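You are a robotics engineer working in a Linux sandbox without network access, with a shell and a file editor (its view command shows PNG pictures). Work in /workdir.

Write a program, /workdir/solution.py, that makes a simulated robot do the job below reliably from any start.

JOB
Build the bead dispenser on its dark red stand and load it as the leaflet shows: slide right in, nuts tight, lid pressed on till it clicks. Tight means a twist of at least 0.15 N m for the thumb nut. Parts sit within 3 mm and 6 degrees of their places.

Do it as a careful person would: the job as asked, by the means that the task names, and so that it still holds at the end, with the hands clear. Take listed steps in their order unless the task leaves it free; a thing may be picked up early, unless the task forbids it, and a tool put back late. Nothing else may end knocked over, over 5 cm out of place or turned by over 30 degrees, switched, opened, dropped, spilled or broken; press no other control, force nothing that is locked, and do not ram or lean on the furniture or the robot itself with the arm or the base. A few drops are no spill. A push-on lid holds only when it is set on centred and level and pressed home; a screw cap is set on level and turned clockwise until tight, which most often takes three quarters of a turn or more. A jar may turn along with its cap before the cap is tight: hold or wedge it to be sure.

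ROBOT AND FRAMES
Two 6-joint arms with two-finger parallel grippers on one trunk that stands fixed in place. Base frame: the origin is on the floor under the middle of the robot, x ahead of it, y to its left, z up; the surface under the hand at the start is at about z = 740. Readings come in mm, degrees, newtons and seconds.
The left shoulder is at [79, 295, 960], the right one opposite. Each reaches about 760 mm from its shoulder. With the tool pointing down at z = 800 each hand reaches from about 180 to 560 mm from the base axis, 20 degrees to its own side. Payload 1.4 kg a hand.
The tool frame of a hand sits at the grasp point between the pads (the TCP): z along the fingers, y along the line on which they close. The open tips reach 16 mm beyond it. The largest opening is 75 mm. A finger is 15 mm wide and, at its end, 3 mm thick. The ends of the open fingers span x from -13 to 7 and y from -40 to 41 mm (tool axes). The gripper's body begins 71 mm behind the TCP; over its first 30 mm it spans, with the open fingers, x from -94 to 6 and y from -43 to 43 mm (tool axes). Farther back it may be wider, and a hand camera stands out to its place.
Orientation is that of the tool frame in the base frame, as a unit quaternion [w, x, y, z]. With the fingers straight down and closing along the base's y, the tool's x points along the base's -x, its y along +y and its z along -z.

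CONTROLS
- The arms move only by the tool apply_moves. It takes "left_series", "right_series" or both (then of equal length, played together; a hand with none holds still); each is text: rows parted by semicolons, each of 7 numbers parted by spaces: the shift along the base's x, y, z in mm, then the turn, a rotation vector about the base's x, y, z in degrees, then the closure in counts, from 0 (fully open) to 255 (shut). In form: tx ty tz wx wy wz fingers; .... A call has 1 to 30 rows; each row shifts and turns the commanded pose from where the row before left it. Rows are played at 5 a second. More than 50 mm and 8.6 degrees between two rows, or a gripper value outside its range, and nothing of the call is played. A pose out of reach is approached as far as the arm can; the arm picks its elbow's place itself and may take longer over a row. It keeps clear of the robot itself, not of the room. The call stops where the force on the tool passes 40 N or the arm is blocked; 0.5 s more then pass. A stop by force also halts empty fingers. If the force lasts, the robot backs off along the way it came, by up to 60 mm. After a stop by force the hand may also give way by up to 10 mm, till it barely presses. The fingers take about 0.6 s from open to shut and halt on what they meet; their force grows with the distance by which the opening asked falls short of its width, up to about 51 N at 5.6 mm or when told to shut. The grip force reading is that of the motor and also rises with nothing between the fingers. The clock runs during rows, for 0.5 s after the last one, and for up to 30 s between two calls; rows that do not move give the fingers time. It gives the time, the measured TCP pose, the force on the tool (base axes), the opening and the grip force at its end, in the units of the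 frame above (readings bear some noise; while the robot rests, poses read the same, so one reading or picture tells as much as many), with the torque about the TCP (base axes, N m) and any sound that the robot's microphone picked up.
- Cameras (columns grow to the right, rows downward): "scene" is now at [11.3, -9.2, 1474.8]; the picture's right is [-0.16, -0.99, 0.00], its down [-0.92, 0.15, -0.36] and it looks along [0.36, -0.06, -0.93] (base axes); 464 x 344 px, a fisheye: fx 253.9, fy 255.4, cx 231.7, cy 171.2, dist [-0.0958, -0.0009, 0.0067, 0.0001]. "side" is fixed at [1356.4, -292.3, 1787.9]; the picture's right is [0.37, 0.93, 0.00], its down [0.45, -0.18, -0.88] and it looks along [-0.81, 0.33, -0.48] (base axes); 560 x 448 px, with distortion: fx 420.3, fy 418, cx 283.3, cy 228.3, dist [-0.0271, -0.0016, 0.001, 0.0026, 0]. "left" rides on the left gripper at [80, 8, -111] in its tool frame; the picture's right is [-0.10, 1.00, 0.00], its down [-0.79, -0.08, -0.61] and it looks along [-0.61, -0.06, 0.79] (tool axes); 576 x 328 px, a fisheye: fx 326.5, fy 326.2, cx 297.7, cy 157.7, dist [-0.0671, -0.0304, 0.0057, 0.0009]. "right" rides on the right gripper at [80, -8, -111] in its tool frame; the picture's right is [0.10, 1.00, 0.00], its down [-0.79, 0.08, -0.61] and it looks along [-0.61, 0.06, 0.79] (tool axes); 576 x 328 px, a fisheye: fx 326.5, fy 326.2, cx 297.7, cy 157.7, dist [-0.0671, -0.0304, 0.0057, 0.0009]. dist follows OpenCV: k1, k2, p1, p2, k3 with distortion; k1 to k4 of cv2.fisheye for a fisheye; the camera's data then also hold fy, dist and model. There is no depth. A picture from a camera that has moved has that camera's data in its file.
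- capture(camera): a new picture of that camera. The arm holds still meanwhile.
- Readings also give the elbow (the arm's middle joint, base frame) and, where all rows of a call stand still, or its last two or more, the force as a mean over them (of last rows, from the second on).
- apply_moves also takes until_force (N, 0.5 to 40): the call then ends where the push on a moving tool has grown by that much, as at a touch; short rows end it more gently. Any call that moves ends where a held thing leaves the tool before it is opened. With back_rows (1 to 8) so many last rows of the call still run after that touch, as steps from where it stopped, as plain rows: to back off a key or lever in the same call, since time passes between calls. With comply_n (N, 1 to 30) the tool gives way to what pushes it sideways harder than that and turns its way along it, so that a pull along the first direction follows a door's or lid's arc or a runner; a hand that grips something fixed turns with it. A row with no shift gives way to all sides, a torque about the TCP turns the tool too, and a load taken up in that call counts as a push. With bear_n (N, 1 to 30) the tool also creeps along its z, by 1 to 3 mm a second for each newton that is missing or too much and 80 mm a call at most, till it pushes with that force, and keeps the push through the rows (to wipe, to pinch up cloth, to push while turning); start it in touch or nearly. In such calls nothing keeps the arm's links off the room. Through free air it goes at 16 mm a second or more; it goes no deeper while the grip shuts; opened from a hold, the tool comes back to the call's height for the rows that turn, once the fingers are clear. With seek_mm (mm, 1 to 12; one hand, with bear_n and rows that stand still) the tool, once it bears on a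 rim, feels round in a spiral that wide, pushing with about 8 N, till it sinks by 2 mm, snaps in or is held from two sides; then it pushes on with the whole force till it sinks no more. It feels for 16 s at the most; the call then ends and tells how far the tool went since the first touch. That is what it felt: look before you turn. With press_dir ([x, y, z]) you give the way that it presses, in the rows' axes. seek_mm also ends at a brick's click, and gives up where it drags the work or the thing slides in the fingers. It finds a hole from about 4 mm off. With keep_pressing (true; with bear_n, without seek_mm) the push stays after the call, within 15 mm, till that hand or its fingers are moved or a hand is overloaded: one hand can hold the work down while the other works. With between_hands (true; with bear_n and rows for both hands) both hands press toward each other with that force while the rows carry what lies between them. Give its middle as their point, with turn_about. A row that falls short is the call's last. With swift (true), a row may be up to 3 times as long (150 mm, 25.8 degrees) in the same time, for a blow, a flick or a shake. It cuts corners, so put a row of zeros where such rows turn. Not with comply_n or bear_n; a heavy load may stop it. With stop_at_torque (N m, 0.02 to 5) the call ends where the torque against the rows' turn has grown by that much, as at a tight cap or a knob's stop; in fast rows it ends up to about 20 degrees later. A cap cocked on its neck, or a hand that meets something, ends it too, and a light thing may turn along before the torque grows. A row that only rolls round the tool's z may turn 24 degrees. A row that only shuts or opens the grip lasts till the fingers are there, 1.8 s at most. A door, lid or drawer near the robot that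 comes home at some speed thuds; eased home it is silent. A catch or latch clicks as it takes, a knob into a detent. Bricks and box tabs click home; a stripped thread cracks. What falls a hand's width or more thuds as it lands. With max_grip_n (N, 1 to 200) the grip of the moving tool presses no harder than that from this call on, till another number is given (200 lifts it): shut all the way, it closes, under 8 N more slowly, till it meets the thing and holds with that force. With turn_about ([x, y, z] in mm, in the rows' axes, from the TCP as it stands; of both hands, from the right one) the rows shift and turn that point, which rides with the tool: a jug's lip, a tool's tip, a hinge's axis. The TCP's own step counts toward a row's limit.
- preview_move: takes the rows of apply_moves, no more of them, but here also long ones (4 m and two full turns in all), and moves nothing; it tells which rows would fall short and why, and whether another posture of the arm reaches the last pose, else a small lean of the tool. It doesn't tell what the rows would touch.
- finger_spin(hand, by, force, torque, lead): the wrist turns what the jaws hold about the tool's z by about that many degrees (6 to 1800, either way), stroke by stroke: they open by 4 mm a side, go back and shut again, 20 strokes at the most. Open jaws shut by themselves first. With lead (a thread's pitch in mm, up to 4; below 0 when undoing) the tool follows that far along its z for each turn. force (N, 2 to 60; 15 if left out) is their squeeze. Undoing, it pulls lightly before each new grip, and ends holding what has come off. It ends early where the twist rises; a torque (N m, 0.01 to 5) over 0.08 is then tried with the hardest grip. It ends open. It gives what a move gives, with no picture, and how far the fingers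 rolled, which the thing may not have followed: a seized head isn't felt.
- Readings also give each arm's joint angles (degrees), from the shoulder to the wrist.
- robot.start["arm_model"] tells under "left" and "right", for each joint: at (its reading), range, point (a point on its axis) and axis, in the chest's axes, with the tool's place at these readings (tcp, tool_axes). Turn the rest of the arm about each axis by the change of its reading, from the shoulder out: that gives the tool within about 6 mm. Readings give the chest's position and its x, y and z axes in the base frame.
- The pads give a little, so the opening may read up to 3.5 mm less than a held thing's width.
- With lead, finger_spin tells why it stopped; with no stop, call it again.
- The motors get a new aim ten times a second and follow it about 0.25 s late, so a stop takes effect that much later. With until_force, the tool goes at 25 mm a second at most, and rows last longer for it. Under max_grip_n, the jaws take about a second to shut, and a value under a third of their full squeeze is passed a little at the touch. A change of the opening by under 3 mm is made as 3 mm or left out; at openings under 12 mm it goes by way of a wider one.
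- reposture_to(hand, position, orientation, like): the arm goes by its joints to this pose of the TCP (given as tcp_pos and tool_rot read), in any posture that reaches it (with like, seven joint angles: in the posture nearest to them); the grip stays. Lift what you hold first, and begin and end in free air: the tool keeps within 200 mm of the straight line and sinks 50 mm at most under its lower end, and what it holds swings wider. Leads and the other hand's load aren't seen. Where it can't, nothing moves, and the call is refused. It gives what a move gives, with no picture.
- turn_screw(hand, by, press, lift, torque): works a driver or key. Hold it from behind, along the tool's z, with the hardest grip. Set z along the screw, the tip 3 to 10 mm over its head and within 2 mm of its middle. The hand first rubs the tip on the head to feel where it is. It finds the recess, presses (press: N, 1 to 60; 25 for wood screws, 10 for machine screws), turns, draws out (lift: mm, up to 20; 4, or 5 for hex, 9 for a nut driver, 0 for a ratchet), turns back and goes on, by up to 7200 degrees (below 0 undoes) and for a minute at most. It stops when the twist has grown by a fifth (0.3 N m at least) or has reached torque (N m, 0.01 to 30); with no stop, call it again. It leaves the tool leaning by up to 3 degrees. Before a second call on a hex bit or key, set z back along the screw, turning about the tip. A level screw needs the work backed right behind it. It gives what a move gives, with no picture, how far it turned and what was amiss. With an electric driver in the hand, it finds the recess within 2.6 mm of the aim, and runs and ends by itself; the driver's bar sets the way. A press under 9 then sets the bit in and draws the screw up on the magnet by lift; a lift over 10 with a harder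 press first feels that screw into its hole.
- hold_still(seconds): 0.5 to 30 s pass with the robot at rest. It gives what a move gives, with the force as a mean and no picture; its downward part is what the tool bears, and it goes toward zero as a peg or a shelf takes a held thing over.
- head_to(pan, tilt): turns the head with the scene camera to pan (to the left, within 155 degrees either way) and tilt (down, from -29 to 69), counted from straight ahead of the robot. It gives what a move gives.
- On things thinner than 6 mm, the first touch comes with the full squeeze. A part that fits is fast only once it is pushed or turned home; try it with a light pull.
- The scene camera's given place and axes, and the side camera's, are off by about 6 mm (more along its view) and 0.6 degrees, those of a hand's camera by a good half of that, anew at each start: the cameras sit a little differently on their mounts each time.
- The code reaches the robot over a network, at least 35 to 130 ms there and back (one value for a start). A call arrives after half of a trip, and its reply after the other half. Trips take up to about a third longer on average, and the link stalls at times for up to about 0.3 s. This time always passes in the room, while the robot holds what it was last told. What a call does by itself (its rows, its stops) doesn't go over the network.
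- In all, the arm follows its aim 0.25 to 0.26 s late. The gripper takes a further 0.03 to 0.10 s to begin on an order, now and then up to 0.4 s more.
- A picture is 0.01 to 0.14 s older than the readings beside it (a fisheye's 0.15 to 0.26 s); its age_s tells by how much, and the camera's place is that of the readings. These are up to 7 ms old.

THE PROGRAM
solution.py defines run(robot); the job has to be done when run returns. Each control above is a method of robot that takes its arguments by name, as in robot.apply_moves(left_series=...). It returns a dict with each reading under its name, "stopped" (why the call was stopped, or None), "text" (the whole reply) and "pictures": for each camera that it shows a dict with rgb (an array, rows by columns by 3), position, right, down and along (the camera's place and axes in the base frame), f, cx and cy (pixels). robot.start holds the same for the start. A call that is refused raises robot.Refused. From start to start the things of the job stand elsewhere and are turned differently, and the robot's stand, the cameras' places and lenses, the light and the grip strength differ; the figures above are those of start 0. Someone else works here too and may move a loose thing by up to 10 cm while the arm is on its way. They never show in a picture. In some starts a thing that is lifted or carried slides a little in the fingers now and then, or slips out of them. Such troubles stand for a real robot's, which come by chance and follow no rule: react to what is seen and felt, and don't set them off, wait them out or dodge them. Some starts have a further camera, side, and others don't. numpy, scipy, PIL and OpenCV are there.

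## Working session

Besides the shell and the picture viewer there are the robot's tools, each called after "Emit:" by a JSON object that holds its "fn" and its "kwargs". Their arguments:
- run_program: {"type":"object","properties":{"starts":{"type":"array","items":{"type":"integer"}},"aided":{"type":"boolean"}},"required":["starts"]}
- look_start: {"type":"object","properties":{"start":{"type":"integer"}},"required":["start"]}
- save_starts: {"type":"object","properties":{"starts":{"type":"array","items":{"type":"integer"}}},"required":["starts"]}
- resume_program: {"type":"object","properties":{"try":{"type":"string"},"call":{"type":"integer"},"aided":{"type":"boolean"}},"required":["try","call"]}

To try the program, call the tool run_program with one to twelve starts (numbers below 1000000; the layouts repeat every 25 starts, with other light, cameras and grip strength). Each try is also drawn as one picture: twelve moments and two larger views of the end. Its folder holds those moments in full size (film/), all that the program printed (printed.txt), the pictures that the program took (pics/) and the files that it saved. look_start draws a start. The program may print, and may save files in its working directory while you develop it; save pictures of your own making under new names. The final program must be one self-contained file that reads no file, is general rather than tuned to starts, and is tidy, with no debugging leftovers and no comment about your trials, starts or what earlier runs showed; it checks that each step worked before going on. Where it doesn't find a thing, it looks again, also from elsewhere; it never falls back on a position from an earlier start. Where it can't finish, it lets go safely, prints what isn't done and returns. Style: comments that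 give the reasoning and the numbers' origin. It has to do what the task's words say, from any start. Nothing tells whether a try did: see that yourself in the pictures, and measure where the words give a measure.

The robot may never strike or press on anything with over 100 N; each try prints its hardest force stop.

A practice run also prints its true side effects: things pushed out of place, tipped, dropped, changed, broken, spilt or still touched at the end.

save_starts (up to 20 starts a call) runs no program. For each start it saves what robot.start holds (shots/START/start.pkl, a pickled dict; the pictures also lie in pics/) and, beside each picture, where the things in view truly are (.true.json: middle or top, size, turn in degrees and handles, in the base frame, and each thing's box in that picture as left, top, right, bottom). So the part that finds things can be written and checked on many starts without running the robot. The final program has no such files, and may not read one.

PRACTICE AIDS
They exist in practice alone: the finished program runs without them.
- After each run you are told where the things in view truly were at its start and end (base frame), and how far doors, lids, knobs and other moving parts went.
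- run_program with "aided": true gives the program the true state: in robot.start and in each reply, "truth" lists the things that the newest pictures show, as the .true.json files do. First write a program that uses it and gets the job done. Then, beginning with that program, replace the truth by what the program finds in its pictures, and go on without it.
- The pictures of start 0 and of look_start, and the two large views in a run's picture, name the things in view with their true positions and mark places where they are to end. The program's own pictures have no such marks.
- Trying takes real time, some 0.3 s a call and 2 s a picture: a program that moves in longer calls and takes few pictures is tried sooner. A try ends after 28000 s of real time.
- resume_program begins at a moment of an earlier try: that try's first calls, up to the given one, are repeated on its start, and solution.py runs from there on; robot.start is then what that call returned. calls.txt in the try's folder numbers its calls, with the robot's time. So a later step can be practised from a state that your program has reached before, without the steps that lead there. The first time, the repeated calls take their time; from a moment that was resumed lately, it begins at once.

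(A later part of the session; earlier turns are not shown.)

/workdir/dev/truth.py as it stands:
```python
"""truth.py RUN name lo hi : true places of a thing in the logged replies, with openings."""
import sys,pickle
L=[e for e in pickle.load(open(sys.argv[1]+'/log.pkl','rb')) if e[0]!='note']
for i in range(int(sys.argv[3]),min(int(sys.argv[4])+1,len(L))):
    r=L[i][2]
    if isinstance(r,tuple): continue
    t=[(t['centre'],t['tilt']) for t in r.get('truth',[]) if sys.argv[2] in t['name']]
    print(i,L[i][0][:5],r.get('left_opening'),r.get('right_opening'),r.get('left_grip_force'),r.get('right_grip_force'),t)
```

Emit:
{"fn": "run_program", "kwargs": {"starts": [84,66,67,68,77,78], "aided": true}}

```text
start 84: the program ran to its end; ended at 993 s after 634 calls; force stops 0; side effects: none; picture: runs/028_start84/film.png
truly, at the start (base frame, mm): dispenser slide middle [623.0, -14.0, 759.0], turned -27.0 degrees; dispenser cover middle [741.0, -208.0, 750.0], turned 107.0 degrees; dispenser tube middle [395.0, -518.0, 781.0], turned 140.0 degrees; catch cup middle [238.0, -474.0, 749.0], turned -43.0 degrees; gumball bead middle [345.0, -313.0, 750.0], turned -80.0 degrees; gumball bead middle [371.0, -387.0, 762.0], turned 147.0 degrees; gumball bead middle [355.0, -431.0, 764.0], turned -132.0 degrees; thumb nut middle [440.0, -93.0, 747.0], turned 97.0 degrees; thumb nut middle [579.0, -206.0, 747.0], turned -157.0 degrees; dispenser lid middle [490.0, -439.0, 746.0], turned 141.0 degrees; capsule cup middle [203.0, -624.0, 754.0], turned -135.0 degrees; capsule cup middle [286.0, -605.0, 754.0], turned -135.0 degrees; capsule cup middle [258.0, -682.0, 754.0], turned -135.0 degrees; puffy flower charm middle [184.0, -728.0, 746.0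], turned -105.0 degrees; puffy heart charm middle [145.0, -781.0, 746.0], turned -130.0 degrees; bead rest middle [388.0, -394.0, 747.0], turned -132.0 degrees
truly, at the end (base frame, mm): dispenser slide middle [543.0, -313.0, 819.0], turned -135.0 degrees; dispenser cover middle [556.0, -301.0, 832.0], turned 45.0 degrees; dispenser tube middle [556.0, -301.0, 868.0], turned 149.0 degrees; catch cup middle [478.0, -271.0, 753.0], turned 28.0 degrees; gumball bead middle [557.0, -301.0, 810.0], turned -80.0 degrees; gumball bead middle [557.0, -301.0, 850.0], turned 152.0 degrees; gumball bead middle [555.0, -302.0, 830.0], turned -11.0 degrees; thumb nut middle [543.0, -352.0, 834.0], turned 69.0 degrees; thumb nut middle [567.0, -249.0, 834.0], turned 139.0 degrees; dispenser lid middle [556.0, -301.0, 910.0], turned 141.0 degrees; capsule cup middle [203.0, -624.0, 754.0], turned -135.0 degrees; capsule cup middle [286.0, -605.0, 754.0], turned -135.0 degrees; capsule cup middle [258.0, -682.0, 754.0], turned -135.0 degrees; puffy flower charm middle [184.0, -728.0, 746.0], turned -105.0 degrees; bead rest middle [389.0, -395.0, 747.0], turned -132.0 degrees; puffy heart charm middle [145.0, -781.0, 746.0], turned -130.0 degrees

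start 66: the program ran to its end; ended at 1083 s after 698 calls; force stops 0; side effects: none; picture: runs/028_start66/film.png
truly, at the start (base frame, mm): dispenser slide middle [376.0, 199.0, 759.0], turned 119.0 degrees; dispenser cover middle [552.0, 350.0, 750.0], turned 15.0 degrees; dispenser tube middle [551.0, -265.0, 781.0], turned -62.0 degrees; catch cup middle [314.0, -45.0, 749.0], turned -28.0 degrees; gumball bead middle [428.0, -82.0, 750.0], turned -164.0 degrees; gumball bead middle [486.0, -151.0, 750.0], turned 61.0 degrees; gumball bead middle [430.0, -227.0, 750.0], turned -135.0 degrees; thumb nut middle [331.0, 57.0, 747.0], turned -148.0 degrees; thumb nut middle [492.0, 167.0, 747.0], turned 170.0 degrees; dispenser lid middle [545.0, -119.0, 746.0], turned 156.0 degrees; bead rest middle [401.0, -166.0, 747.0], turned -102.0 degrees; capsule cup middle [530.0, -375.0, 754.0], turned -90.0 degrees; capsule cup middle [485.0, -448.0, 754.0], turned -90.0 degrees
truly, at the end (base frame, mm): dispenser slide middle [505.0, 12.0, 819.0], turned -90.0 degrees; dispenser cover middle [505.0, 30.0, 832.0], turned -90.0 degrees; dispenser tube middle [505.0, 31.0, 868.0], turned -61.0 degrees; catch cup middle [430.0, -4.0, 753.0], turned 143.0 degrees; gumball bead middle [506.0, 31.0, 849.0], turned 77.0 degrees; thumb nut middle [533.0, -15.0, 834.0], turned 171.0 degrees; thumb nut middle [477.0, 75.0, 834.0], turned -94.0 degrees; dispenser lid middle [505.0, 31.0, 910.0], turned 156.0 degrees; capsule cup middle [485.0, -448.0, 754.0], turned -90.0 degrees; puffy flower charm middle [544.0, -535.0, 746.0], turned -60.0 degrees; capsule cup middle [530.0, -375.0, 754.0], turned -90.0 degrees

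start 67: the program ran to its end; ended at 1228 s after 823 calls; force stops 0; side effects: none; picture: runs/028_start67/film.png
truly, at the start (base frame, mm): dispenser slide middle [443.0, -5.0, 759.0], turned -41.0 degrees; dispenser cover middle [622.0, -198.0, 750.0], turned -134.0 degrees; dispenser tube middle [312.0, -568.0, 781.0], turned -179.0 degrees; catch cup middle [429.0, -471.0, 749.0], turned 89.0 degrees; gumball bead middle [291.0, -412.0, 762.0], turned 145.0 degrees; gumball bead middle [224.0, -370.0, 750.0], turned 89.0 degrees; gumball bead middle [149.0, -507.0, 750.0], turned -72.0 degrees; thumb nut middle [406.0, -145.0, 747.0], turned -140.0 degrees; thumb nut middle [555.0, -362.0, 747.0], turned 136.0 degrees; dispenser lid middle [264.0, -503.0, 746.0], turned -145.0 degrees; bead rest middle [226.0, -445.0, 747.0], turned -135.0 degrees; dispenser leaflet middle [494.0, -642.0, 873.0], turned -139.0 degrees
truly, at the end (base frame, mm): dispenser slide middle [402.0, -384.0, 819.0], turned -135.0 degrees; dispenser cover middle [415.0, -371.0, 832.0], turned -135.0 degrees; dispenser tube middle [415.0, -371.0, 868.0], turned -179.0 degrees; catch cup middle [337.0, -342.0, 753.0], turned -40.0 degrees; gumball bead middle [415.0, -370.0, 830.0], turned 128.0 degrees; gumball bead middle [415.0, -373.0, 850.0], turned 153.0 degrees; thumb nut middle [402.0, -423.0, 834.0], turned -174.0 degrees; thumb nut middle [426.0, -320.0, 834.0], turned -137.0 degrees; dispenser lid middle [415.0, -371.0, 910.0], turned -140.0 degrees; bead rest middle [226.0, -445.0, 747.0], turned -135.0 degrees; capsule cup middle [145.0, -675.0, 754.0], turned -135.0 degrees; capsule cup middle [62.0, -695.0, 754.0], turned -135.0 degrees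; capsule cup middle [117.0, -753.0, 754.0], turned -135.0 degrees; dispenser leaflet middle [494.0, -642.0, 873.0], turned -139.0 degrees; puffy flower charm middle [43.0, -798.0, 746.0], turned -105.0 degrees

start 68: the program ran to its end; ended at 1064 s after 694 calls; force stops 0; side effects: none; picture: runs/028_start68/film.png
truly, at the start (base frame, mm): dispenser slide middle [364.0, 478.0, 759.0], turned -132.0 degrees; dispenser cover middle [560.0, 473.0, 750.0], turned -162.0 degrees; dispenser tube middle [509.0, -146.0, 781.0], turned 39.0 degrees; catch cup middle [583.0, -144.0, 749.0], turned 17.0 degrees; gumball bead middle [422.0, 42.0, 750.0], turned -53.0 degrees; gumball bead middle [485.0, -24.0, 762.0], turned -19.0 degrees; gumball bead middle [530.0, -58.0, 762.0], turned 66.0 degrees; thumb nut middle [359.0, 242.0, 747.0], turned 156.0 degrees; thumb nut middle [561.0, 309.0, 747.0], turned 162.0 degrees; dispenser lid middle [635.0, -34.0, 746.0], turned 30.0 degrees; capsule cup middle [535.0, -298.0, 754.0], turned -90.0 degrees; bead rest middle [503.0, 5.0, 747.0], turned -80.0 degrees; puffy flower charm middle [594.0, -385.0, 746.0], turned -60.0 degrees; puffy heart charm middle [605.0, -450.0, 746.0], turned -85.0 degrees; puffy butterfly charm middle [601.0, -510.0, 746.0], turned -78.0 degrees; capsule cup middle [615.0, -300.0, 754.0], turned -90.0 degrees
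truly, at the end (base frame, mm): dispenser slide middle [555.0, 162.0, 819.0], turned -90.0 degrees; dispenser cover middle [556.0, 179.0, 832.0], turned 90.0 degrees; dispenser tube middle [556.0, 179.0, 868.0], turned 110.0 degrees; catch cup middle [480.0, 147.0, 753.0], turned -58.0 degrees; gumball bead middle [555.0, 180.0, 830.0], turned 16.0 degrees; gumball bead middle [557.0, 178.0, 850.0], turned 21.0 degrees; thumb nut middle [527.0, 225.0, 834.0], turned 122.0 degrees; thumb nut middle [583.0, 135.0, 834.0], turned 67.0 degrees; dispenser lid middle [556.0, 179.0, 910.0], turned 13.0 degrees

start 77: the program ran to its end; ended at 1306 s after 803 calls; force stops 0; side effects: none; picture: runs/028_start77/film.png
truly, at the start (base frame, mm): dispenser slide middle [445.0, 218.0, 759.0], turned 172.0 degrees; dispenser cover middle [643.0, 270.0, 750.0], turned -59.0 degrees; dispenser tube middle [526.0, -206.0, 781.0], turned 151.0 degrees; catch cup middle [576.0, -349.0, 749.0], turned 116.0 degrees; gumball bead middle [418.0, -58.0, 762.0], turned -36.0 degrees; gumball bead middle [382.0, -129.0, 750.0], turned 36.0 degrees; gumball bead middle [472.0, -279.0, 750.0], turned 12.0 degrees; thumb nut middle [493.0, 161.0, 747.0], turned 75.0 degrees; dispenser lid middle [636.0, -162.0, 746.0], turned 64.0 degrees; capsule cup middle [585.0, -498.0, 754.0], turned -90.0 degrees
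truly, at the end (base frame, mm): dispenser slide middle [605.0, -37.0, 819.0], turned -90.0 degrees; dispenser cover middle [604.0, -20.0, 832.0], turned -90.0 degrees; dispenser tube middle [605.0, -20.0, 868.0], turned 150.0 degrees; catch cup middle [530.0, -54.0, 754.0], turned 80.0 degrees; gumball bead middle [605.0, -19.0, 850.0], turned -85.0 degrees; thumb nut middle [633.0, -65.0, 834.0], turned -1.0 degrees; thumb nut middle [577.0, 25.0, 834.0], turned 159.0 degrees; dispenser lid middle [605.0, -20.0, 910.0], turned 66.0 degrees

start 78: the program ran to its end; ended at 1180 s after 772 calls; force stops 0; side effects: none; picture: runs/028_start78/film.png
truly, at the start (base frame, mm): dispenser slide middle [402.0, 277.0, 759.0], turned 88.0 degrees; dispenser cover middle [628.0, 183.0, 750.0], turned 76.0 degrees; dispenser tube middle [552.0, -107.0, 781.0], turned 164.0 degrees; catch cup middle [306.0, -82.0, 749.0], turned -45.0 degrees; gumball bead middle [492.0, -2.0, 754.0], turned -109.0 degrees; gumball bead middle [452.0, -139.0, 762.0], turned -141.0 degrees; gumball bead middle [405.0, -196.0, 750.0], turned 139.0 degrees; thumb nut middle [413.0, 54.0, 747.0], turned -170.0 degrees; thumb nut middle [518.0, 218.0, 747.0], turned -85.0 degrees; dispenser lid middle [491.0, -271.0, 746.0], turned 12.0 degrees; capsule cup middle [535.0, -448.0, 754.0], turned -90.0 degrees; capsule cup middle [580.0, -375.0, 754.0], turned -90.0 degrees; puffy flower charm middle [594.0, -535.0, 746.0], turned -60.0 degrees; capsule cup middle [615.0, -450.0, 754.0], turned -90.0 degrees; bead rest middle [470.0, -152.0, 747.0], turned -92.0 degrees; puffy heart charm middle [605.0, -600.0, 746.0], turned -85.0 degrees
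truly, at the end (base frame, mm): dispenser slide middle [555.0, 13.0, 819.0], turned -90.0 degrees; dispenser cover middle [555.0, 29.0, 832.0], turned 90.0 degrees; dispenser tube middle [556.0, 29.0, 868.0], turned 164.0 degrees; catch cup middle [480.0, -4.0, 753.0], turned -20.0 degrees; gumball bead middle [554.0, 29.0, 849.0], turned -46.0 degrees; thumb nut middle [583.0, -15.0, 834.0], turned -153.0 degrees; thumb nut middle [527.0, 75.0, 834.0], turned -109.0 degrees; dispenser lid middle [556.0, 29.0, 910.0], turned 12.0 degrees; capsule cup middle [535.0, -448.0, 754.0], turned -90.0 degrees
```

```bash
cd /workdir; python3 dev/brief.py runs/028_*
```

```text
== runs/028_start66
slide: ASIDE l3.4/0 r2.3/0 peck1 c1.0 | cover: l5.1/25 peck1 c0.77 | nut 1: r8.6/30 peck1 c0.77 T(r50) 6.1t,3h | nut 2: l3.1/0 peck1 c0.78 T(l15) 6.1t,3h | catch cup: l5.2/-15 peck5 c0.7 | tube: r8.1/30 peck1 c0.69 | bead 1: r4.8/0 c0.66 | bead 2: r5.0/0 c0.69 | bead 3: r7.5/20 c0.65 | count of the beads: pile0.04 pile0.71 | lid: r9.3/35 F7.3 peck1 F11.7 c0.76 <Done: the dispenser is built and loaded.>
== runs/028_start67
slide: r0.0/0 <slide: it slipped out of the fingers> r0.0/0 peck1 c0.98 | cover: r6.1/30 wide peck1 c0.73 | nut 1: r2.8/0 peck1 c0.86 T(r0) 6.1t,3h | nut 2: r3.5/0 <nut: it isn't where it was> r2.8/0 <nut: it slipped out of the fingers> r33.6/95 r2.8/0 peck1 c0.57 c0.42 c0.41 c0.47 c0.36 c0.64 r5.9/0 wide wide wide wide peck1 c0.13 c0.12 c0.18 c0.08 c0.15 c0.1 <nut: it didn't stay in its place> r2.8/0 wide peck3 c0.9 T(r0) 6.2t,3h | catch cup: r5.2/-15 peck1 c0.83 | tube: r0.0/0 peck1 c0.79 | bead 1: r2.9/0 c0.81 | bead 2: r4.5/-25 c0.8 | bead 3: r4.9/-25 c0.76 | count of the beads: pile0.7 | lid: r1.6/0 F8.2 peck1 F9.5 c0.78 <Done: the dispenser is built and loaded.>
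== runs/028_start68
slide: l6.7/-10 peck1 c0.99 | cover: l5.1/25 peck1 c0.66 | nut 1: l8.6/30 peck1 c0.73 T(l40) 6.3t,3h | nut 2: l2.8/0 peck1 c0.78 T(l10) 6.2t,3h | catch cup: r11.2/50 peck1 c0.79 | tube: ASIDE r5.5/0 l5.5/25 peck1 c0.58 | bead 1: l3.9/0 c0.69 | bead 2: l8.2/25 c0.68 | bead 3: l9.3/35 c0.63 | count of the beads: pile0.97 | lid: l13.9/45 F2.3 peck1 F9.3 c0.78 <Done: the dispenser is built and loaded.>
== runs/028_start77
slide: ASIDE l8.6/0 r8.6/40 peck1 c0.95 | cover: l9.4/45 peck2 c0.69 | nut 1: r11.5/45 peck2 c0.65 T(r50) 6.3t,3h | nut 2: l12.5/45 peck1 c0.85 T(l50) 6.1t,3h | catch cup: r6.0/30 peck1 c0.74 | tube: r14.5/45 peck3 c0.59 | bead 1: r5.8/0 c0.6 | bead 2: r5.8/0 c0.58 | bead 3: r7.1/0 c0.55 | count of the beads: pile0.23 pile0.21 pile0.4 | lid: r12.0/45 F4.8 peck1 F3.5 peck1 F12.1 c0.83 <Done: the dispenser is built and loaded.>
== runs/028_start78
slide: ASIDE l7.4/0 r7.4/35 peck1 c0.91 | cover: l6.1/30 peck1 c0.75 | nut 1: l10.8/40 peck1 c0.64 T(l50) 6.3t,3h | nut 2: l4.7/0 peck1 c0.75 T(l25) 6.1t,3h | catch cup: ASIDE l19.8/40 r5.6/-15 <cup: it isn't where it was> r5.6/-15 peck1 c0.82 | tube: l12.9/40 wide peck3 c0.46 | bead 1: l4.8/0 c0.54 | bead 2: r5.8/0 c0.64 | bead 3: r7.7/0 c0.62 | count of the beads: pile0.85 | lid: r11.5/45 F-0.2 peck1 F9.9 c0.86 <Done: the dispenser is built and loaded.>
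== runs/028_start84
slide: r10.7/50 peck1 c0.93 | cover: r15.7/50 peck1 c0.56 | nut 1: r2.8/0 peck1 c0.92 T(r10) 6.2t,3h | nut 2: r9.2/0 peck1 c0.64 T(r25) 6.1t,3h | catch cup: r6.0/-20 peck1 c0.82 | tube: r4.6/20 peck1 c0.65 | bead 1: r3.4/0 c0.67 | bead 2: r5.2/0 c0.66 | bead 3: r5.4/0 c0.68 | count of the beads: pile0.99 | lid: r6.6/25 F3.6 peck1 F10.2 c0.83 <Done: the dispenser is built and loaded.>
```

```bash
cd /workdir; awk '/STEP nut 2/{f=1} /TIGHTEN/{if(f)exit} f' runs/028_start67/out.txt | grep -v " low " | cut -c1-190
```

```text
STEP nut 2 77.1 #293
TAKE nut right 3.5 0 215 [ 555.27 -363.03  739.53] #293
  refit 0.02 0.0 94 [ 0.2  -8.   -5.52  0.    0.    0.  ] #295
Looking again for the nut: it isn't where it was #297
  cand nut [(np.float64(0.48), array([ 515., -309.,  740.]), 0), (np.float64(0.22), array([ 332., -355.,  748.]), 67), (np.float64(0.19), array([ 373., -319.,  751.]), 83)] #301
TAKE nut right 2.8 0 205 [ 515.2  -309.06  740.37] #301
  refit 0.7 0.7 94 [ 0.75 -1.17  0.1  -0.04  0.01 -0.  ] #303
  refit 0.69 0.69 93 [ 0.11  0.03 -0.06 -0.05  0.03 -0.  ] #305
  refit 0.68 0.68 93 [-0.17 -0.15 -0.25 -0.06  0.01  0.  ] #308
  closed 20.9 [ 1.21  0.08 -0.35] #311
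   held 0.67 53 [ 0.28  0.95  0.73 -0.76  0.1   0.  ] anchor 0.69 102 #313
  sight 118 [-56.35  20.61   0.     0.     0.     0.  ] #313
Looking again for the nut: it slipped out of the fingers #314
  cand nut [(np.float64(0.5), array([ 413., -221.,  749.]), 97), (np.float64(0.41), array([ 422., -207.,  744.]), 59), (np.float64(0.3), array([ 421., -213.,  741.]), 0)] #318
TAKE nut right 33.6 95 0 [ 413.29 -220.92  749.45] #318
  refit 0.58 0.58 71 [ 2.46  2.31 -2.41 -1.09  1.2  -0.09] #320
  refit 0.6 0.6 71 [-0.06 -0.02 -0.35 -0.05  0.13  0.42] #322
  refit 0.5 0.47 70 [-0.27 -0.21 -0.49 -0.62  0.59 -0.15] #327
  closed 19.8 [-0.95  1.03  2.72] #330
   held 0.54 31 [-0.3  -0.22 -0.25  0.18 -0.18  0.  ] anchor 0.84 55 #332
   held 0.57 32 [ 0.19  0.36  0.1  -0.09 -0.05  0.  ] anchor 0.0 0 #335
  cand nut [(np.float64(0.56), array([ 374., -110.,  740.]), 0), (np.float64(0.52), array([ 372., -104.,  747.]), 59), (np.float64(0.51), array([ 377., -120.,  751.]), 97)] #343
TAKE nut right 2.8 0 60 [ 374.23 -110.47  739.74] #343
  refit 0.59 0.59 94 [-1.37  4.38 -3.36  0.04 -0.02 -0.  ] #345
  refit 0.55 0.55 94 [-0.24  0.4  -0.26  0.02 -0.03 -0.  ] #347
  refit 0.56 0.0 93 [-0.36  0.35 -0.48  0.04  0.02 -0.  ] #352
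  closed 21.2 [-0.23 -0.02  1.35] #354
   held 0.55 54 [ 0.16  0.01  0.13  0.85  0.3  -0.  ] anchor 0.0 0 #356
  sight 122 [ 0.  0. 40.  0.  0.  0.] #356
   held 0.65 54 [ 0.05  0.1  -0.01  0.54 -0.17  0.  ] anchor 0.72 236 #358
   held 0.72 54 [-0.16  0.01 -0.02  0.29  0.15 -0.  ] anchor 0.86 207 #360
   held 0.73 54 [-0.11 -0.   -0.01  0.12  0.23 -0.  ] anchor 0.91 184 #366
  line [ 2.19  0.79  0.32 -0.04 -0.01  0.02] TRUE [ 1.3 -0.8 -3.7] tilt 179 #366
   held 0.75 54 [ 0.08  0.   -0.01 -0.09  0.1   0.  ] anchor 0.89 186 #372
  line [-0.5   0.63 -1.01 -0.35  0.25  0.05] TRUE [ 1.8 -1.2 -4. ] tilt 178 #372
   held 0.73 54 [ 0.    0.01 -0.02  0.06 -0.01 -0.  ] anchor 0.89 167 #379
  PECK [0. 0.] False at [ 0.42  1.08 -3.73] [-3.8, -0.1, 7.6] TRUE [ 0.9 -0.9 -3.7] tilt 179 #379
  left nut 0.57 94 [ 2.62  4.31 -1.28 -0.65  0.47 -0.  ] TRUE [ 2.6 -1.6 -1.3] tilt 124 #384
  left nut 0.42 98 [-0.47  1.16 -0.07 -0.48 -0.64  0.  ] TRUE [ 7.1 -1.7 -0.1] tilt 124 #386
  left nut 0.41 99 [ 1.32  4.67 -0.94 -1.25  1.41  0.  ] TRUE [ 3.1 -2.8 -0.9] tilt 124 #388
  left nut 0.47 98 [-1.22  2.97 -0.82 -0.78  0.1   0.  ] TRUE [ 6.3 -3.4 -0.8] tilt 124 #390
  left nut 0.36 99 [ 1.13 -0.82 -0.37  0.63  0.19 -0.  ] TRUE [ 7.4  1.  -0.4] tilt 124 #392
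  left nut 0.64 99 [ 2.41  4.51 -1.61  0.04  1.4  -0.  ] TRUE [ 2.6 -1.8 -1.6] tilt 124 #394
TAKE nut right 5.9 0 120 [ 430.03 -320.01  826.25] #394
  refit 0.45 0.35 94 [ 2.11  2.08 -3.17  1.62  1.79 -0.23] #396
  refit 0.37 0.03 95 [ 0.27 -0.45  0.03 -0.32  1.5  -0.2 ] #398
  refit 0.37 0.0 94 [ 0.34 -0.28  0.22 -1.02 -0.15  0.07] #400
  closed 20.9 [0.12 0.45 1.79] #401
   WIDE 0.29 0.39 [-4.43 -3.52 -2.33 -2.12  0.35 -0.  ] #403
   held 0.29 56 [ 0.39  0.85  0.17  0.02  0.2  -0.  ] anchor 0.76 294 #403
  sight 122 [ 0.  0. 40.  0.  0.  0.] #403
   WIDE 0.34 0.39 [-4.4  -3.52 -2.97 -2.34  1.86 -0.  ] #405
   held 0.34 56 [ 0.47  0.91  0.25  0.28  0.05 -0.  ] anchor 0.77 308 #405
   WIDE 0.34 0.45 [-4.44 -4.37 -3.91 -1.73  2.34  0.  ] #407
   held 0.34 56 [-0.12 -0.03 -0.06 -0.01  0.13 -0.  ] anchor 0.74 313 #407
   WIDE 0.29 0.38 [-3.53 -4.5  -4.64 -1.59  1.4   0.  ] #411
   held 0.29 56 [ 0.02  0.05  0.04  0.12  0.19 -0.  ] anchor 0.72 307 #411
  line [-0.56 -0.5  -1.1   0.   -0.14 -0.08] TRUE [ 0.6  0.2 -9.1] tilt 127 #411
   held 0.41 53 [ 0.81 -1.25  0.65 -0.39  0.08 -0.  ] anchor 0.71 299 #418
  PECK [0. 0.] False at [-0.07 -1.69 -3.51] [4.1, -0.7, 10.6] TRUE [ 1.   1.4 -9.5] tilt 127 #418
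  left nut 0.13 94 [-2.23 -3.26 -0.29  0.64 -0.35  0.  ] TRUE [-85.3 -55.5   5.7] tilt 0 #423
  left nut 0.12 98 [ 0.07 -0.44 -0.06  0.46 -0.56 -0.  ] TRUE [-88.9 -55.9   5.9] tilt 0 #425
  left nut 0.18 99 [-0.1  -0.21  0.02  0.29  0.11  0.  ] TRUE [-89.  -56.2   6. ] tilt 0 #427
  left nut 0.08 97 [ 0.81 -1.03  0.11  0.22  0.52  0.  ] TRUE [-89.1 -54.9   6.1] tilt 0 #429
  left nut 0.15 99 [ 1.76 -1.36 -0.07  0.49  0.28  0.  ] TRUE [-89.5 -54.    5.9] tilt 0 #431
  left nut 0.1 101 [ 0.18  0.    0.02 -0.3  -0.09  0.  ] TRUE [-38.5  96.5  93. ] tilt 0 #433
Looking again for the nut: it didn't stay in its place #433
  cand nut [(np.float64(0.61), array([ 330., -280.,  740.]), 0), (np.float64(0.35), array([ 268., -394.,  749.]), 92), (np.float64(0.3), array([ 277., -411.,  750.]), 97)] #437
TAKE nut right 2.8 0 255 [ 329.8  -279.51  739.51] #437
  refit 0.67 0.67 94 [ 1.68  0.45 -0.7   0.01 -0.01 -0.  ] #439
  refit 0.67 0.67 93 [ 0.08  0.2  -0.82 -0.01 -0.03 -0.  ] #441
  refit 0.67 0.67 93 [-0.17  0.08 -0.13 -0.03 -0.01 -0.  ] #444
  closed 20.5 [-0.78  0.1  -0.03] #446
   held 0.73 52 [-0.52  0.68  0.57 -0.09 -0.   -0.  ] anchor 0.95 37 #448
  sight 122 [ 0.  0. 40.  0.  0.  0.] #448
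   WIDE 0.39 0.37 [ 0.19  0.89 -0.63  0.79  0.81  0.  ] #451
   held 0.39 51 [ 0.31  0.8  -0.54  0.24  0.12  0.  ] anchor 0.79 256 #451
   held 0.67 52 [-0.13  0.11 -0.02  0.19  0.18  0.  ] anchor 0.74 154 #453
   held 0.7 51 [-0.04 -0.02  0.01 -0.08  0.07  0.  ] anchor 0.73 136 #455
  line [-0.01  0.63  0.16  0.04  0.48  0.26] TRUE [ 2.2 -0.1 -0.8] tilt 1 #455
   held 0.71 51 [-0.02  0.03 -0.01  0.03  0.04  0.  ] anchor 0.77 126 #463
  PECK [0. 0.] False at [ 1.47  0.65 -0.9 ] [-1.3, -2.9, 14.9] TRUE [ 2.6 -0.5 -0.9] tilt 1 #463
   held 0.7 52 [ 0.03 -0.    0.01  0.08  0.08  0.  ] anchor 0.73 124 #469
  PECK [0. 0.] True at [ 2.05  1.88 -0.75] [-2.6, -2.2, 16.5] TRUE [ 2.1 -0.3 -0.7] tilt 1 #469
   held 0.72 52 [-0.04  0.02 -0.    0.    0.17  0.  ] anchor 0.69 133 #473
  line [-0.6   1.81 -3.21 -0.1   0.65  0.2 ] TRUE [ 2.4  0.2 -0.2] tilt 2 #473
   held 0.7 52 [ 0.   -0.11  0.05 -0.18  0.22 -0.  ] anchor 0.71 137 #477
  line [-0.09 -0.34 -0.52 -0.43  0.41  0.17] TRUE [ 2.8 -0.1 -0.5] tilt 2 #477
   held 0.83 50 [-0.06  0.16 -0.03  0.39 -0.24 -0.  ] anchor 0.74 125 #485
  PECK [-0.34 -0.59] False at [-1.52 -1.18 -5.73] [0.2, -0.9, 8.4] TRUE [ 2.4 -0.6 -0.7] tilt 0 #485
  left nut 0.9 94 [-1.48 -0.49 -0.11  0.33  0.02 -0.  ] TRUE [ 2.  -1.1 -0.1] tilt 0 #490
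```

```bash
cd /workdir; python3 dev/truth.py runs/028_start67 nut 312 346 | cut -c1-150; python3 dev/replay.py runs/028_start67 1.3 2 c318,c322,c332,c335,c345,c347
```

```text
312 apply 0.0 20.9 42.2 54.7 [([517.0, -309.0, 783.0], 0)]
313 captu None None None None [([517.0, -309.0, 783.0], 0)]
314 apply 0.0 0.0 42.4 42.1 [([422.0, -212.0, 747.0], 180)]
315 apply 0.0 0.0 42.2 42.3 [([422.0, -212.0, 747.0], 180)]
316 captu None None None None [([422.0, -212.0, 747.0], 180)]
317 apply 0.0 0.0 42.2 42.3 [([422.0, -212.0, 747.0], 180)]
318 captu None None None None [([422.0, -212.0, 747.0], 180)]
319 apply 0.0 36.0 42.7 0.0 [([422.0, -212.0, 747.0], 180)]
320 captu None None None None [([422.0, -212.0, 747.0], 180)]
321 apply 0.0 36.0 42.0 0.0 [([422.0, -212.0, 747.0], 180)]
322 captu None None None None [([422.0, -212.0, 747.0], 180)]
323 apply 0.0 36.0 42.4 0.1 [([422.0, -212.0, 747.0], 180)]
324 apply 0.0 36.0 42.6 0.1 [([422.0, -212.0, 747.0], 180)]
325 apply 0.0 36.0 42.1 0.0 [([422.0, -212.0, 747.0], 180)]
326 apply 0.0 36.0 42.3 0.0 [([422.0, -212.0, 747.0], 180)]
327 captu None None None None [([422.0, -212.0, 747.0], 180)]
328 apply 0.0 36.0 42.6 0.1 [([422.0, -212.0, 747.0], 180)]
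329 apply 0.0 36.0 42.7 0.0 [([422.0, -212.0, 747.0], 180)]
330 apply 0.0 19.8 42.4 55.2 [([421.0, -210.0, 748.0], 179)]
331 apply 0.0 19.8 42.3 55.1 [([418.0, -211.0, 776.0], 178)]
332 captu None None None None [([418.0, -211.0, 776.0], 178)]
333 apply 0.0 19.8 42.4 55.4 [([416.0, -212.0, 807.0], 178)]
334 apply 0.0 19.8 41.9 55.1 [([370.0, -110.0, 787.0], 178)]
335 captu None None None None [([370.0, -110.0, 787.0], 178)]
336 apply 0.0 19.8 42.1 55.1 [([371.0, -109.0, 748.0], 178)]
337 apply 0.0 19.8 42.0 54.9 [([372.0, -108.0, 748.0], 178)]
338 apply 0.0 29.9 42.5 0.0 [([372.0, -109.0, 747.0], 180)]
339 apply 0.0 29.9 42.2 0.0 [([372.0, -109.0, 747.0], 180)]
340 apply 0.0 0.0 42.0 42.1 [([372.0, -109.0, 747.0], 180)]
341 captu None None None None [([402.0, -423.0, 834.0], 0), ([372.0, -109.0, 747.0], 180)]
342 apply 0.0 0.0 42.1 42.9 [([402.0, -423.0, 834.0], 0), ([372.0, -109.0, 747.0], 180)]
343 captu None None None None [([372.0, -109.0, 747.0], 180)]
344 apply 0.0 36.0 42.9 0.1 [([372.0, -109.0, 747.0], 180)]
345 captu None None None None [([372.0, -109.0, 747.0], 180)]
346 apply 0.0 36.0 41.9 0.0 [([372.0, -109.0, 747.0], 180)]
log ends
```

View /workdir/tmp/m.png

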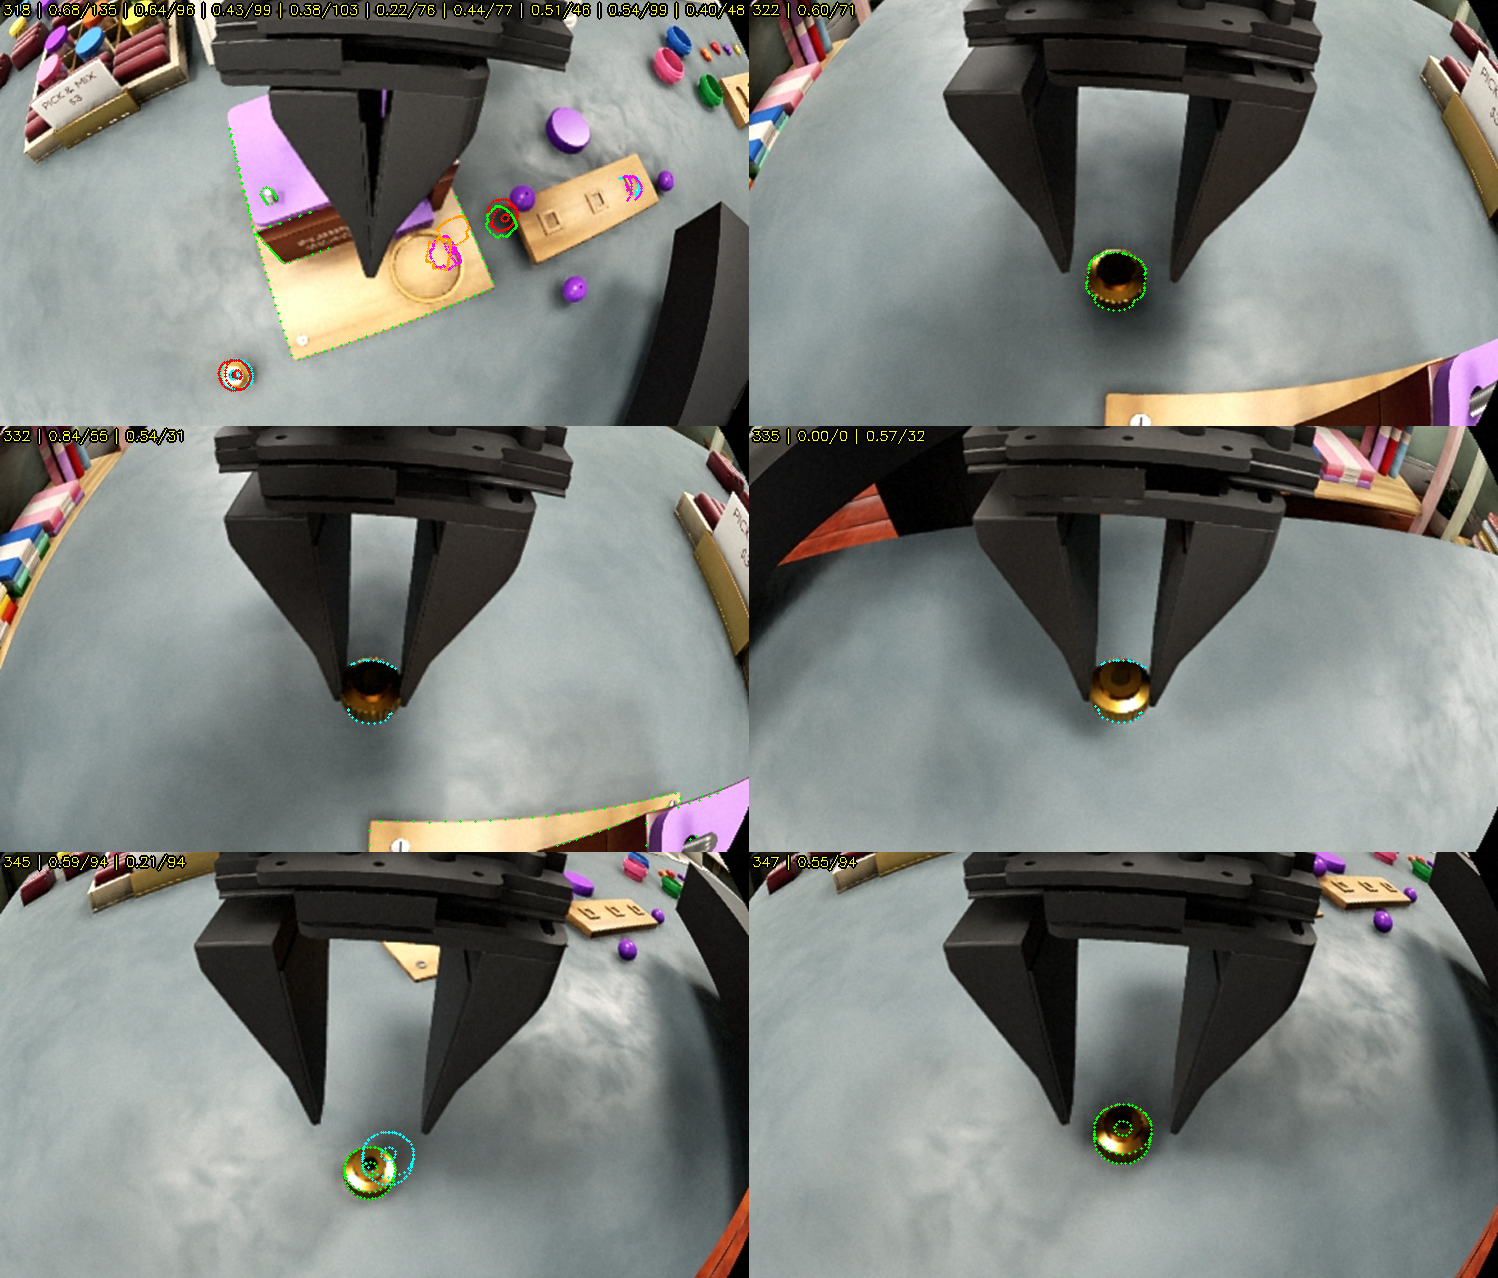

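```bash
cd /workdir; cat dev/topple.py; cat dev/drops.py; grep -h -i nut runs/025_*/out.txt | cut -c1-220 | head -60
```

```text
def _topple(robot):
    job=Job(robot); job.prepare(); rng=np.random.default_rng(int(job.stand[0,3]*1000))
    S=job.on_stand
    goals={'nut':(S(*STUDS[0],COVER_TOP),25),'tube':(S(0,0,COVER_TOP),30)}
    def tru(kind):
        robot.capture(camera='scene'); r=robot.hold_still(seconds=.5)
        return [(t['centre'],t['tilt']) for t in r['truth'] if KIND.get(t['name'])==kind]
    def get(kind):
        for _ in range(6):
            try: return job.fetch(kind,[goals[kind][0]])
            except Lost as e:
                print('Looking again for',e,tru(kind)); job.look_again(e.part)
        raise Stuck('six')
    for kind in ('tube','nut','tube','nut','tube'):
        try:
            print('STEP',kind)
            arm,goal=get(kind); part=arm.held
            if kind=='tube':
                path=route(arm,arm.hand,shifted(goal,goals[kind][1]*UP)@inv(arm.grasp),job.balls(arm),job.obstacles())
                n=len(path); chosen=sorted({1,2,*range(4,n-3,3),n-3,n-2,n-1}&set(range(n)))
                aims=[arm.aim]
                for T in path[chosen]: aims+=between(arm.side,aims[-1],arm.unbiased(T),40)
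                aims=aims[1:31]; k=rng.integers(0,max(1,len(aims)-5)); aims=aims[:k+3]; rows=[]
                for i,aim in enumerate(aims):
                    step=difference(aim@inv(PINCH),arm.aim@inv(PINCH)); arm.aim=aim
                    rows.append(' '.join(f'{v:.3f}' for v in step)+f' {255 if i<k else closure_for(GRIPS[kind][1]+12)}')
                r=robot.apply_moves(**{arm.side+'_series':'; '.join(rows)}); arm.take(r); arm.closure=closure_for(GRIPS[kind][1]+12)
                arm.unhand()
            else:
                job.put_back(arm); job.look_again(part)
                part=min((p for p in job.parts if p.kind=='nut'),key=lambda p:norm(p.T[:3,3]-part.T[:3,3]))
                c=grip_costs(arm,'nut',part.T,job.obstacles(part))[:,LEANS==45].ravel()
                job.take(part,Plan(0,arm,YAWS[c.argmin()],45))
                yaw=yaw_of(arm.hand@upright([0,0,0],90))+90
                H=hand_at([*arm.hand[:2,3],TABLE+60],yaw,-35); job.travel(arm,H); arm.go(shifted(H,-46*UP)); job.let_go(arm)
                job.parts=[p for p in job.parts if p.kind!='nut' or p is part]; TOPS['nut']=(1,)+TOPS['nut'][1:]
            robot.hold_still(seconds=4); job.park(arm)
            print('DROP',kind,part.T[:3,3].round(),tru(kind))
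            job.look_again(part)
            arm,goal=get(kind); print('RECOVERED',tru(kind)); job.look_again(job.put_back(arm))
        except (Lost,Stuck) as e:
            print('skip',kind,e,tru(kind))
            if isinstance(e,Lost): job.look_again(e.part)
            elif job.missing(kind): TOPS[kind]=(0,)+TOPS[kind][1:]
_run=_topple

def _drops(robot):
    job=Job(robot); job.prepare(); rng=np.random.default_rng(int(job.stand[0,3]*1000))
    S=job.on_stand
    goals={'slide':(S(SLIDE_HOME+5,0,CHANNEL_FLOOR),37),'cover':(S(0,0,BLOCK_TOP),31),'nut':(S(*STUDS[0],COVER_TOP),25),'cup':(S(*RING,BOARD_TOP),40),
           'tube':(S(0,0,COVER_TOP),30),'bead':(S(0,0,TUBE_TOP+2),20),'lid':(S(0,0,LID_HOME),20)}
    for kind in ('bead','nut','lid','bead','nut','cup','bead','tube','slide','cover'):
        try:
            arm,goal=job.fetch(kind,[goals[kind][0]]); part=arm.held
            path=route(arm,arm.hand,shifted(goal,goals[kind][1]*UP)@inv(arm.grasp),job.balls(arm),job.obstacles())
            n=len(path); chosen=sorted({1,2,*range(4,n-3,3),n-3,n-2,n-1}&set(range(n)))
            aims=[arm.aim]
            for T in path[chosen]: aims+=between(arm.side,aims[-1],arm.unbiased(T),40)
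            aims=aims[1:31]; k=rng.integers(0,max(1,len(aims)-3)); aims=aims[:k+3]; rows=[]
            for i,aim in enumerate(aims):
                step=difference(aim@inv(PINCH),arm.aim@inv(PINCH)); arm.aim=aim
                rows.append(' '.join(f'{v:.3f}' for v in step)+f' {255 if i<k else closure_for(GRIPS[kind][1]+12)}')
            r=robot.apply_moves(**{arm.side+'_series':'; '.join(rows)}); arm.take(r); arm.closure=closure_for(GRIPS[kind][1]+12)
            arm.unhand(); job.parts.remove(part); robot.hold_still(seconds=4); job.park(arm); robot.capture(camera='scene'); r=robot.hold_still(seconds=.5)
            at=(aims[k]@inv(PINCH))[:3,3]
            print('DROP',kind,k,n,at.round(),[(t['centre'],t['tilt']) for t in r['truth'] if KIND.get(t['name'])==kind])
        except (Lost,Stuck) as e:
            print('skip',kind,e)
            if isinstance(e,Lost):
                job.parts.remove(e.part)
_run=_drops
  cand nut [(np.float64(0.6), array([460., 332., 739.]), 0), (np.float64(0.55), array([648., 274., 740.]), 0), (np.float64(0.21), array([ 545., -257.,  742.]), 0)] #41
STEP nut #116
TAKE nut left 5.0 25 5 [459.98 331.61 739.34] #116
  cand nut [(np.float64(0.62), array([425.,  76., 739.]), 0), (np.float64(0.31), array([432.,  80., 742.]), 54), (np.float64(0.28), array([428.,  69., 750.]), 82)] #137
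TAKE nut left 0 45 0 [424.84  76.07 738.99] #137
DROP nut [424.  61. 753.] [([426.0, 80.0, 750.0], 90)] #156
  cand nut [(np.float64(0.25), array([420.,  77., 740.]), 0), (np.float64(0.23), array([488., 160., 746.]), 53), (np.float64(0.22), array([501., 159., 750.]), 90)] #160
  cand nut [(np.float64(0.29), array([502.,  -3., 748.]), 88), (np.float64(0.27), array([420.,  77., 740.]), 0), (np.float64(0.25), array([412.,  77., 751.]), 92)] #164
  cand nut [(np.float64(0.58), array([422.,  65., 752.]), 93), (np.float64(0.55), array([648., 275., 740.]), 0), (np.float64(0.4), array([419.,  82., 751.]), 91)] #168
TAKE nut left 9.8 25 70 [647.51 274.93 739.69] #168
  cand nut [(np.float64(0.49), array([428.,  61., 745.]), 0), (np.float64(0.36), array([415.,  71., 750.]), 84), (np.float64(0.26), array([439.,  59., 746.]), 46)] #191
STEP nut #275
TAKE nut left 5.0 25 5 [427.85  61.12 745.45] #275
  cand nut [(np.float64(0.52), array([431.,  71., 743.]), 0), (np.float64(0.3), array([426.,  71., 749.]), 98), (np.float64(0.25), array([441.,  69., 747.]), 47)] #299
TAKE nut left 0 45 0 [431.45  70.73 742.78] #299
DROP nut [425.  57. 764.] [([428.0, 72.0, 747.0], 0), ([427.0, 75.0, 764.0], 90)] #321
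  cand nut [(np.float64(0.49), array([422.,  63., 749.]), 95), (np.float64(0.45), array([437.,  59., 744.]), 59), (np.float64(0.26), array([506.,   1., 744.]), 58)] #325
TAKE nut left 33.5 95 0 [421.86  62.78 749.3 ] #325
Looking again for nut: it isn't where it was [([428.0, 72.0, 747.0], 0), ([427.0, 75.0, 764.0], 90)] #333
  cand nut [(np.float64(0.49), array([416.,  64., 748.]), 82), (np.float64(0.47), array([430.,  53., 753.]), 93), (np.float64(0.46), array([437.,  62., 744.]), 55)] #337
TAKE nut left 18.5 65 355 [416.41  64.01 747.61] #337
Looking again for nut: the hand can't get down to it [([428.0, 72.0, 747.0], 0), ([427.0, 75.0, 764.0], 90)] #349
  cand nut [(np.float64(0.61), array([426.,  64., 739.]), 0), (np.float64(0.52), array([420.,  35., 749.]), 98), (np.float64(0.46), array([434.,  29., 742.]), 57)] #353
TAKE nut left 5.0 25 5 [425.89  63.66 739.32] #353
  cand nut [(np.float64(0.62), array([425.,  73., 739.]), 0), (np.float64(0.52), array([419.,  30., 748.]), 102), (np.float64(0.47), array([433.,  28., 742.]), 56)] #377
  cand nut [(np.float64(0.62), array([617., 313., 740.]), 0), (np.float64(0.59), array([488., 393., 740.]), 0), (np.float64(0.36), array([ 581., -287.,  740.]), 0)] #40
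STEP nut #117
TAKE nut left 1.0 0 205 [488.08 392.73 740.2 ] #117
  cand nut [(np.float64(0.61), array([312., 149., 740.]), 0), (np.float64(0.32), array([447., 134., 746.]), 49), (np.float64(0.26), array([462., 132., 749.]), 95)] #142
TAKE nut left 0 45 0 [311.53 149.13 740.44] #142
DROP nut [307. 137. 753.] [([297.0, 127.0, 750.0], 90), ([611.0, 292.0, 747.0], 0)] #164
  cand nut [(np.float64(0.57), array([305., 139., 751.]), 92), (np.float64(0.39), array([302., 146., 740.]), 0), (np.float64(0.39), array([316., 151., 741.]), 62)] #168
  cand nut [(np.float64(0.58), array([305., 139., 751.]), 92), (np.float64(0.37), array([312., 149., 742.]), 54), (np.float64(0.37), array([297., 148., 742.]), 57)] #174
TAKE nut left 13.6 -45 180 [304.94 139.5  751.06] #174
  cand nut [(np.float64(0.61), array([315., 146., 740.]), 0), (np.float64(0.34), array([448., 134., 746.]), 48), (np.float64(0.23), array([462., 131., 750.]), 97)] #198
TAKE nut left 1.0 0 165 [314.91 145.55 740.41] #198
  cand nut [(np.float64(0.61), array([312., 148., 740.]), 0), (np.float64(0.36), array([446., 134., 746.]), 50), (np.float64(0.12), array([316., 144., 748.]), 46)] #225
  cand nut [(np.float64(0.6), array([589., 257., 739.]), 0), (np.float64(0.59), array([390., 180., 739.]), 0), (np.float64(0.29), array([ 553., -337.,  739.]), 0)] #38
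STEP nut #140
TAKE nut left 6.0 30 50 [588.75 257.19 739.24] #140
  cand nut [(np.float64(0.57), array([330., 296., 742.]), 0), (np.float64(0.46), array([323., 300., 748.]), 99), (np.float64(0.29), array([381., 188., 755.]), 85)] #160
TAKE nut left 0 45 5 [330.28 295.74 742.19] #160
skip nut nut: it slipped out of the fingers [([393.0, 174.0, 747.0], 0), ([305.0, 440.0, 750.0], 90)] #174
  cand nut [(np.float64(0.48), array([300., 439., 746.]), 88), (np.float64(0.37), array([317., 449., 748.]), 94)] #178
STEP nut #221
TAKE nut left 6.0 30 5 [390.25 180.42 739.35] #221
  cand nut [(np.float64(0.59), array([314., -68., 738.]), 0), (np.float64(0.25), array([314., -63., 739.]), 46), (np.float64(0.25), array([476., -97., 744.]), 59)] #245
TAKE nut left 0 45 20 [314.17 -68.42 738.14] #245
DROP nut [220.   3. 962.] [([319.0, -103.0, 750.0], 90), ([305.0, 440.0, 750.0], 90)] #272
  cand nut [(np.float64(0.32), array([300., 438., 742.]), 0), (np.float64(0.32), array([ 315., -107.,  749.]), 96), (np.float64(0.28), array([ 330., -100.,  747.]), 88)] #276
  cand nut [(np.float64(0.43), array([ 317., -101.,  751.]), 91), (np.float64(0.41), array([301., 439., 740.]), 0), (np.float64(0.3), array([328., -99., 743.]), 59)] #280
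  cand nut [(np.float64(0.45), array([ 316., -104.,  750.]), 92), (np.float64(0.34), array([327., -95., 743.]), 58), (np.float64(0.28), array([301., 439., 740.]), 0)] #285
  cand nut [(np.float64(0.46), array([ 316., -104.,  750.]), 92), (np.float64(0.33), array([327., -95., 743.]), 58), (np.float64(0.3), array([301., 439., 740.]), 0)] #290
  cand nut [(np.float64(0.46), array([ 316., -104.,  750.]), 92), (np.float64(0.33), array([327., -95., 743.]), 58), (np.float64(0.3), array([ 556., -340.,  738.]), 0)] #295
  cand nut [(np.float64(0.47), array([ 316., -104.,  750.]), 92), (np.float64(0.34), array([327., -95., 743.]), 58), (np.float64(0.28), array([ 556., -340.,  738.]), 0)] #301
  cand nut [(np.float64(0.5), array([ 317., -102.,  751.]), 91), (np.float64(0.35), array([327., -95., 743.]), 58), (np.float64(0.26), array([ 556., -340.,  738.]), 0)] #306
TAKE nut right 15.0 65 0 [ 316.59 -101.99  750.5 ] #306
  cand nut [(np.float64(0.6), array([ 450., -220.,  739.]), 0), (np.float64(0.54), array([ 454., -219.,  744.]), 40), (np.float64(0.51), array([ 442., -219.,  748.]), 97)] #327
TAKE nut left 9.0 45 35 [ 450.14 -219.57  739.34] #327
  cand nut [(np.float64(0.54), array([334., 222., 738.]), 0), (np.float64(0.48), array([325., 228., 747.]), 99), (np.float64(0.41), array([338., 210., 741.]), 60)] #357
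```

```bash
cd /workdir; grep -H "slipped" runs/0{1,2}*/out.txt | sed 's/out.txt://; s/Looking again for the//' | cut -c1-110; ls -d runs/0{1,2}* | wc -l
```

```text
runs/013_start14/ slide: it slipped out of the fingers
runs/013_start14/ slide: it slipped out of the fingers
runs/015_start14/ slide: it slipped out of the fingers
runs/015_start5/ slide: it slipped out of the fingers
runs/016_start5/ slide: it slipped out of the fingers
runs/020_start11/ tube: it slipped out of the fingers #495
runs/020_start18/ slide: it slipped out of the fingers #54
runs/025_start1/Looking again for tube: it slipped out of the fingers [([285.0, -43.0, 757.0], 85)] #223
runs/025_start19/skip nut nut: it slipped out of the fingers [([393.0, 174.0, 747.0], 0), ([305.0, 440.0, 750.
runs/028_start67/ slide: it slipped out of the fingers #53
runs/028_start67/ nut: it slipped out of the fingers #314
81
```

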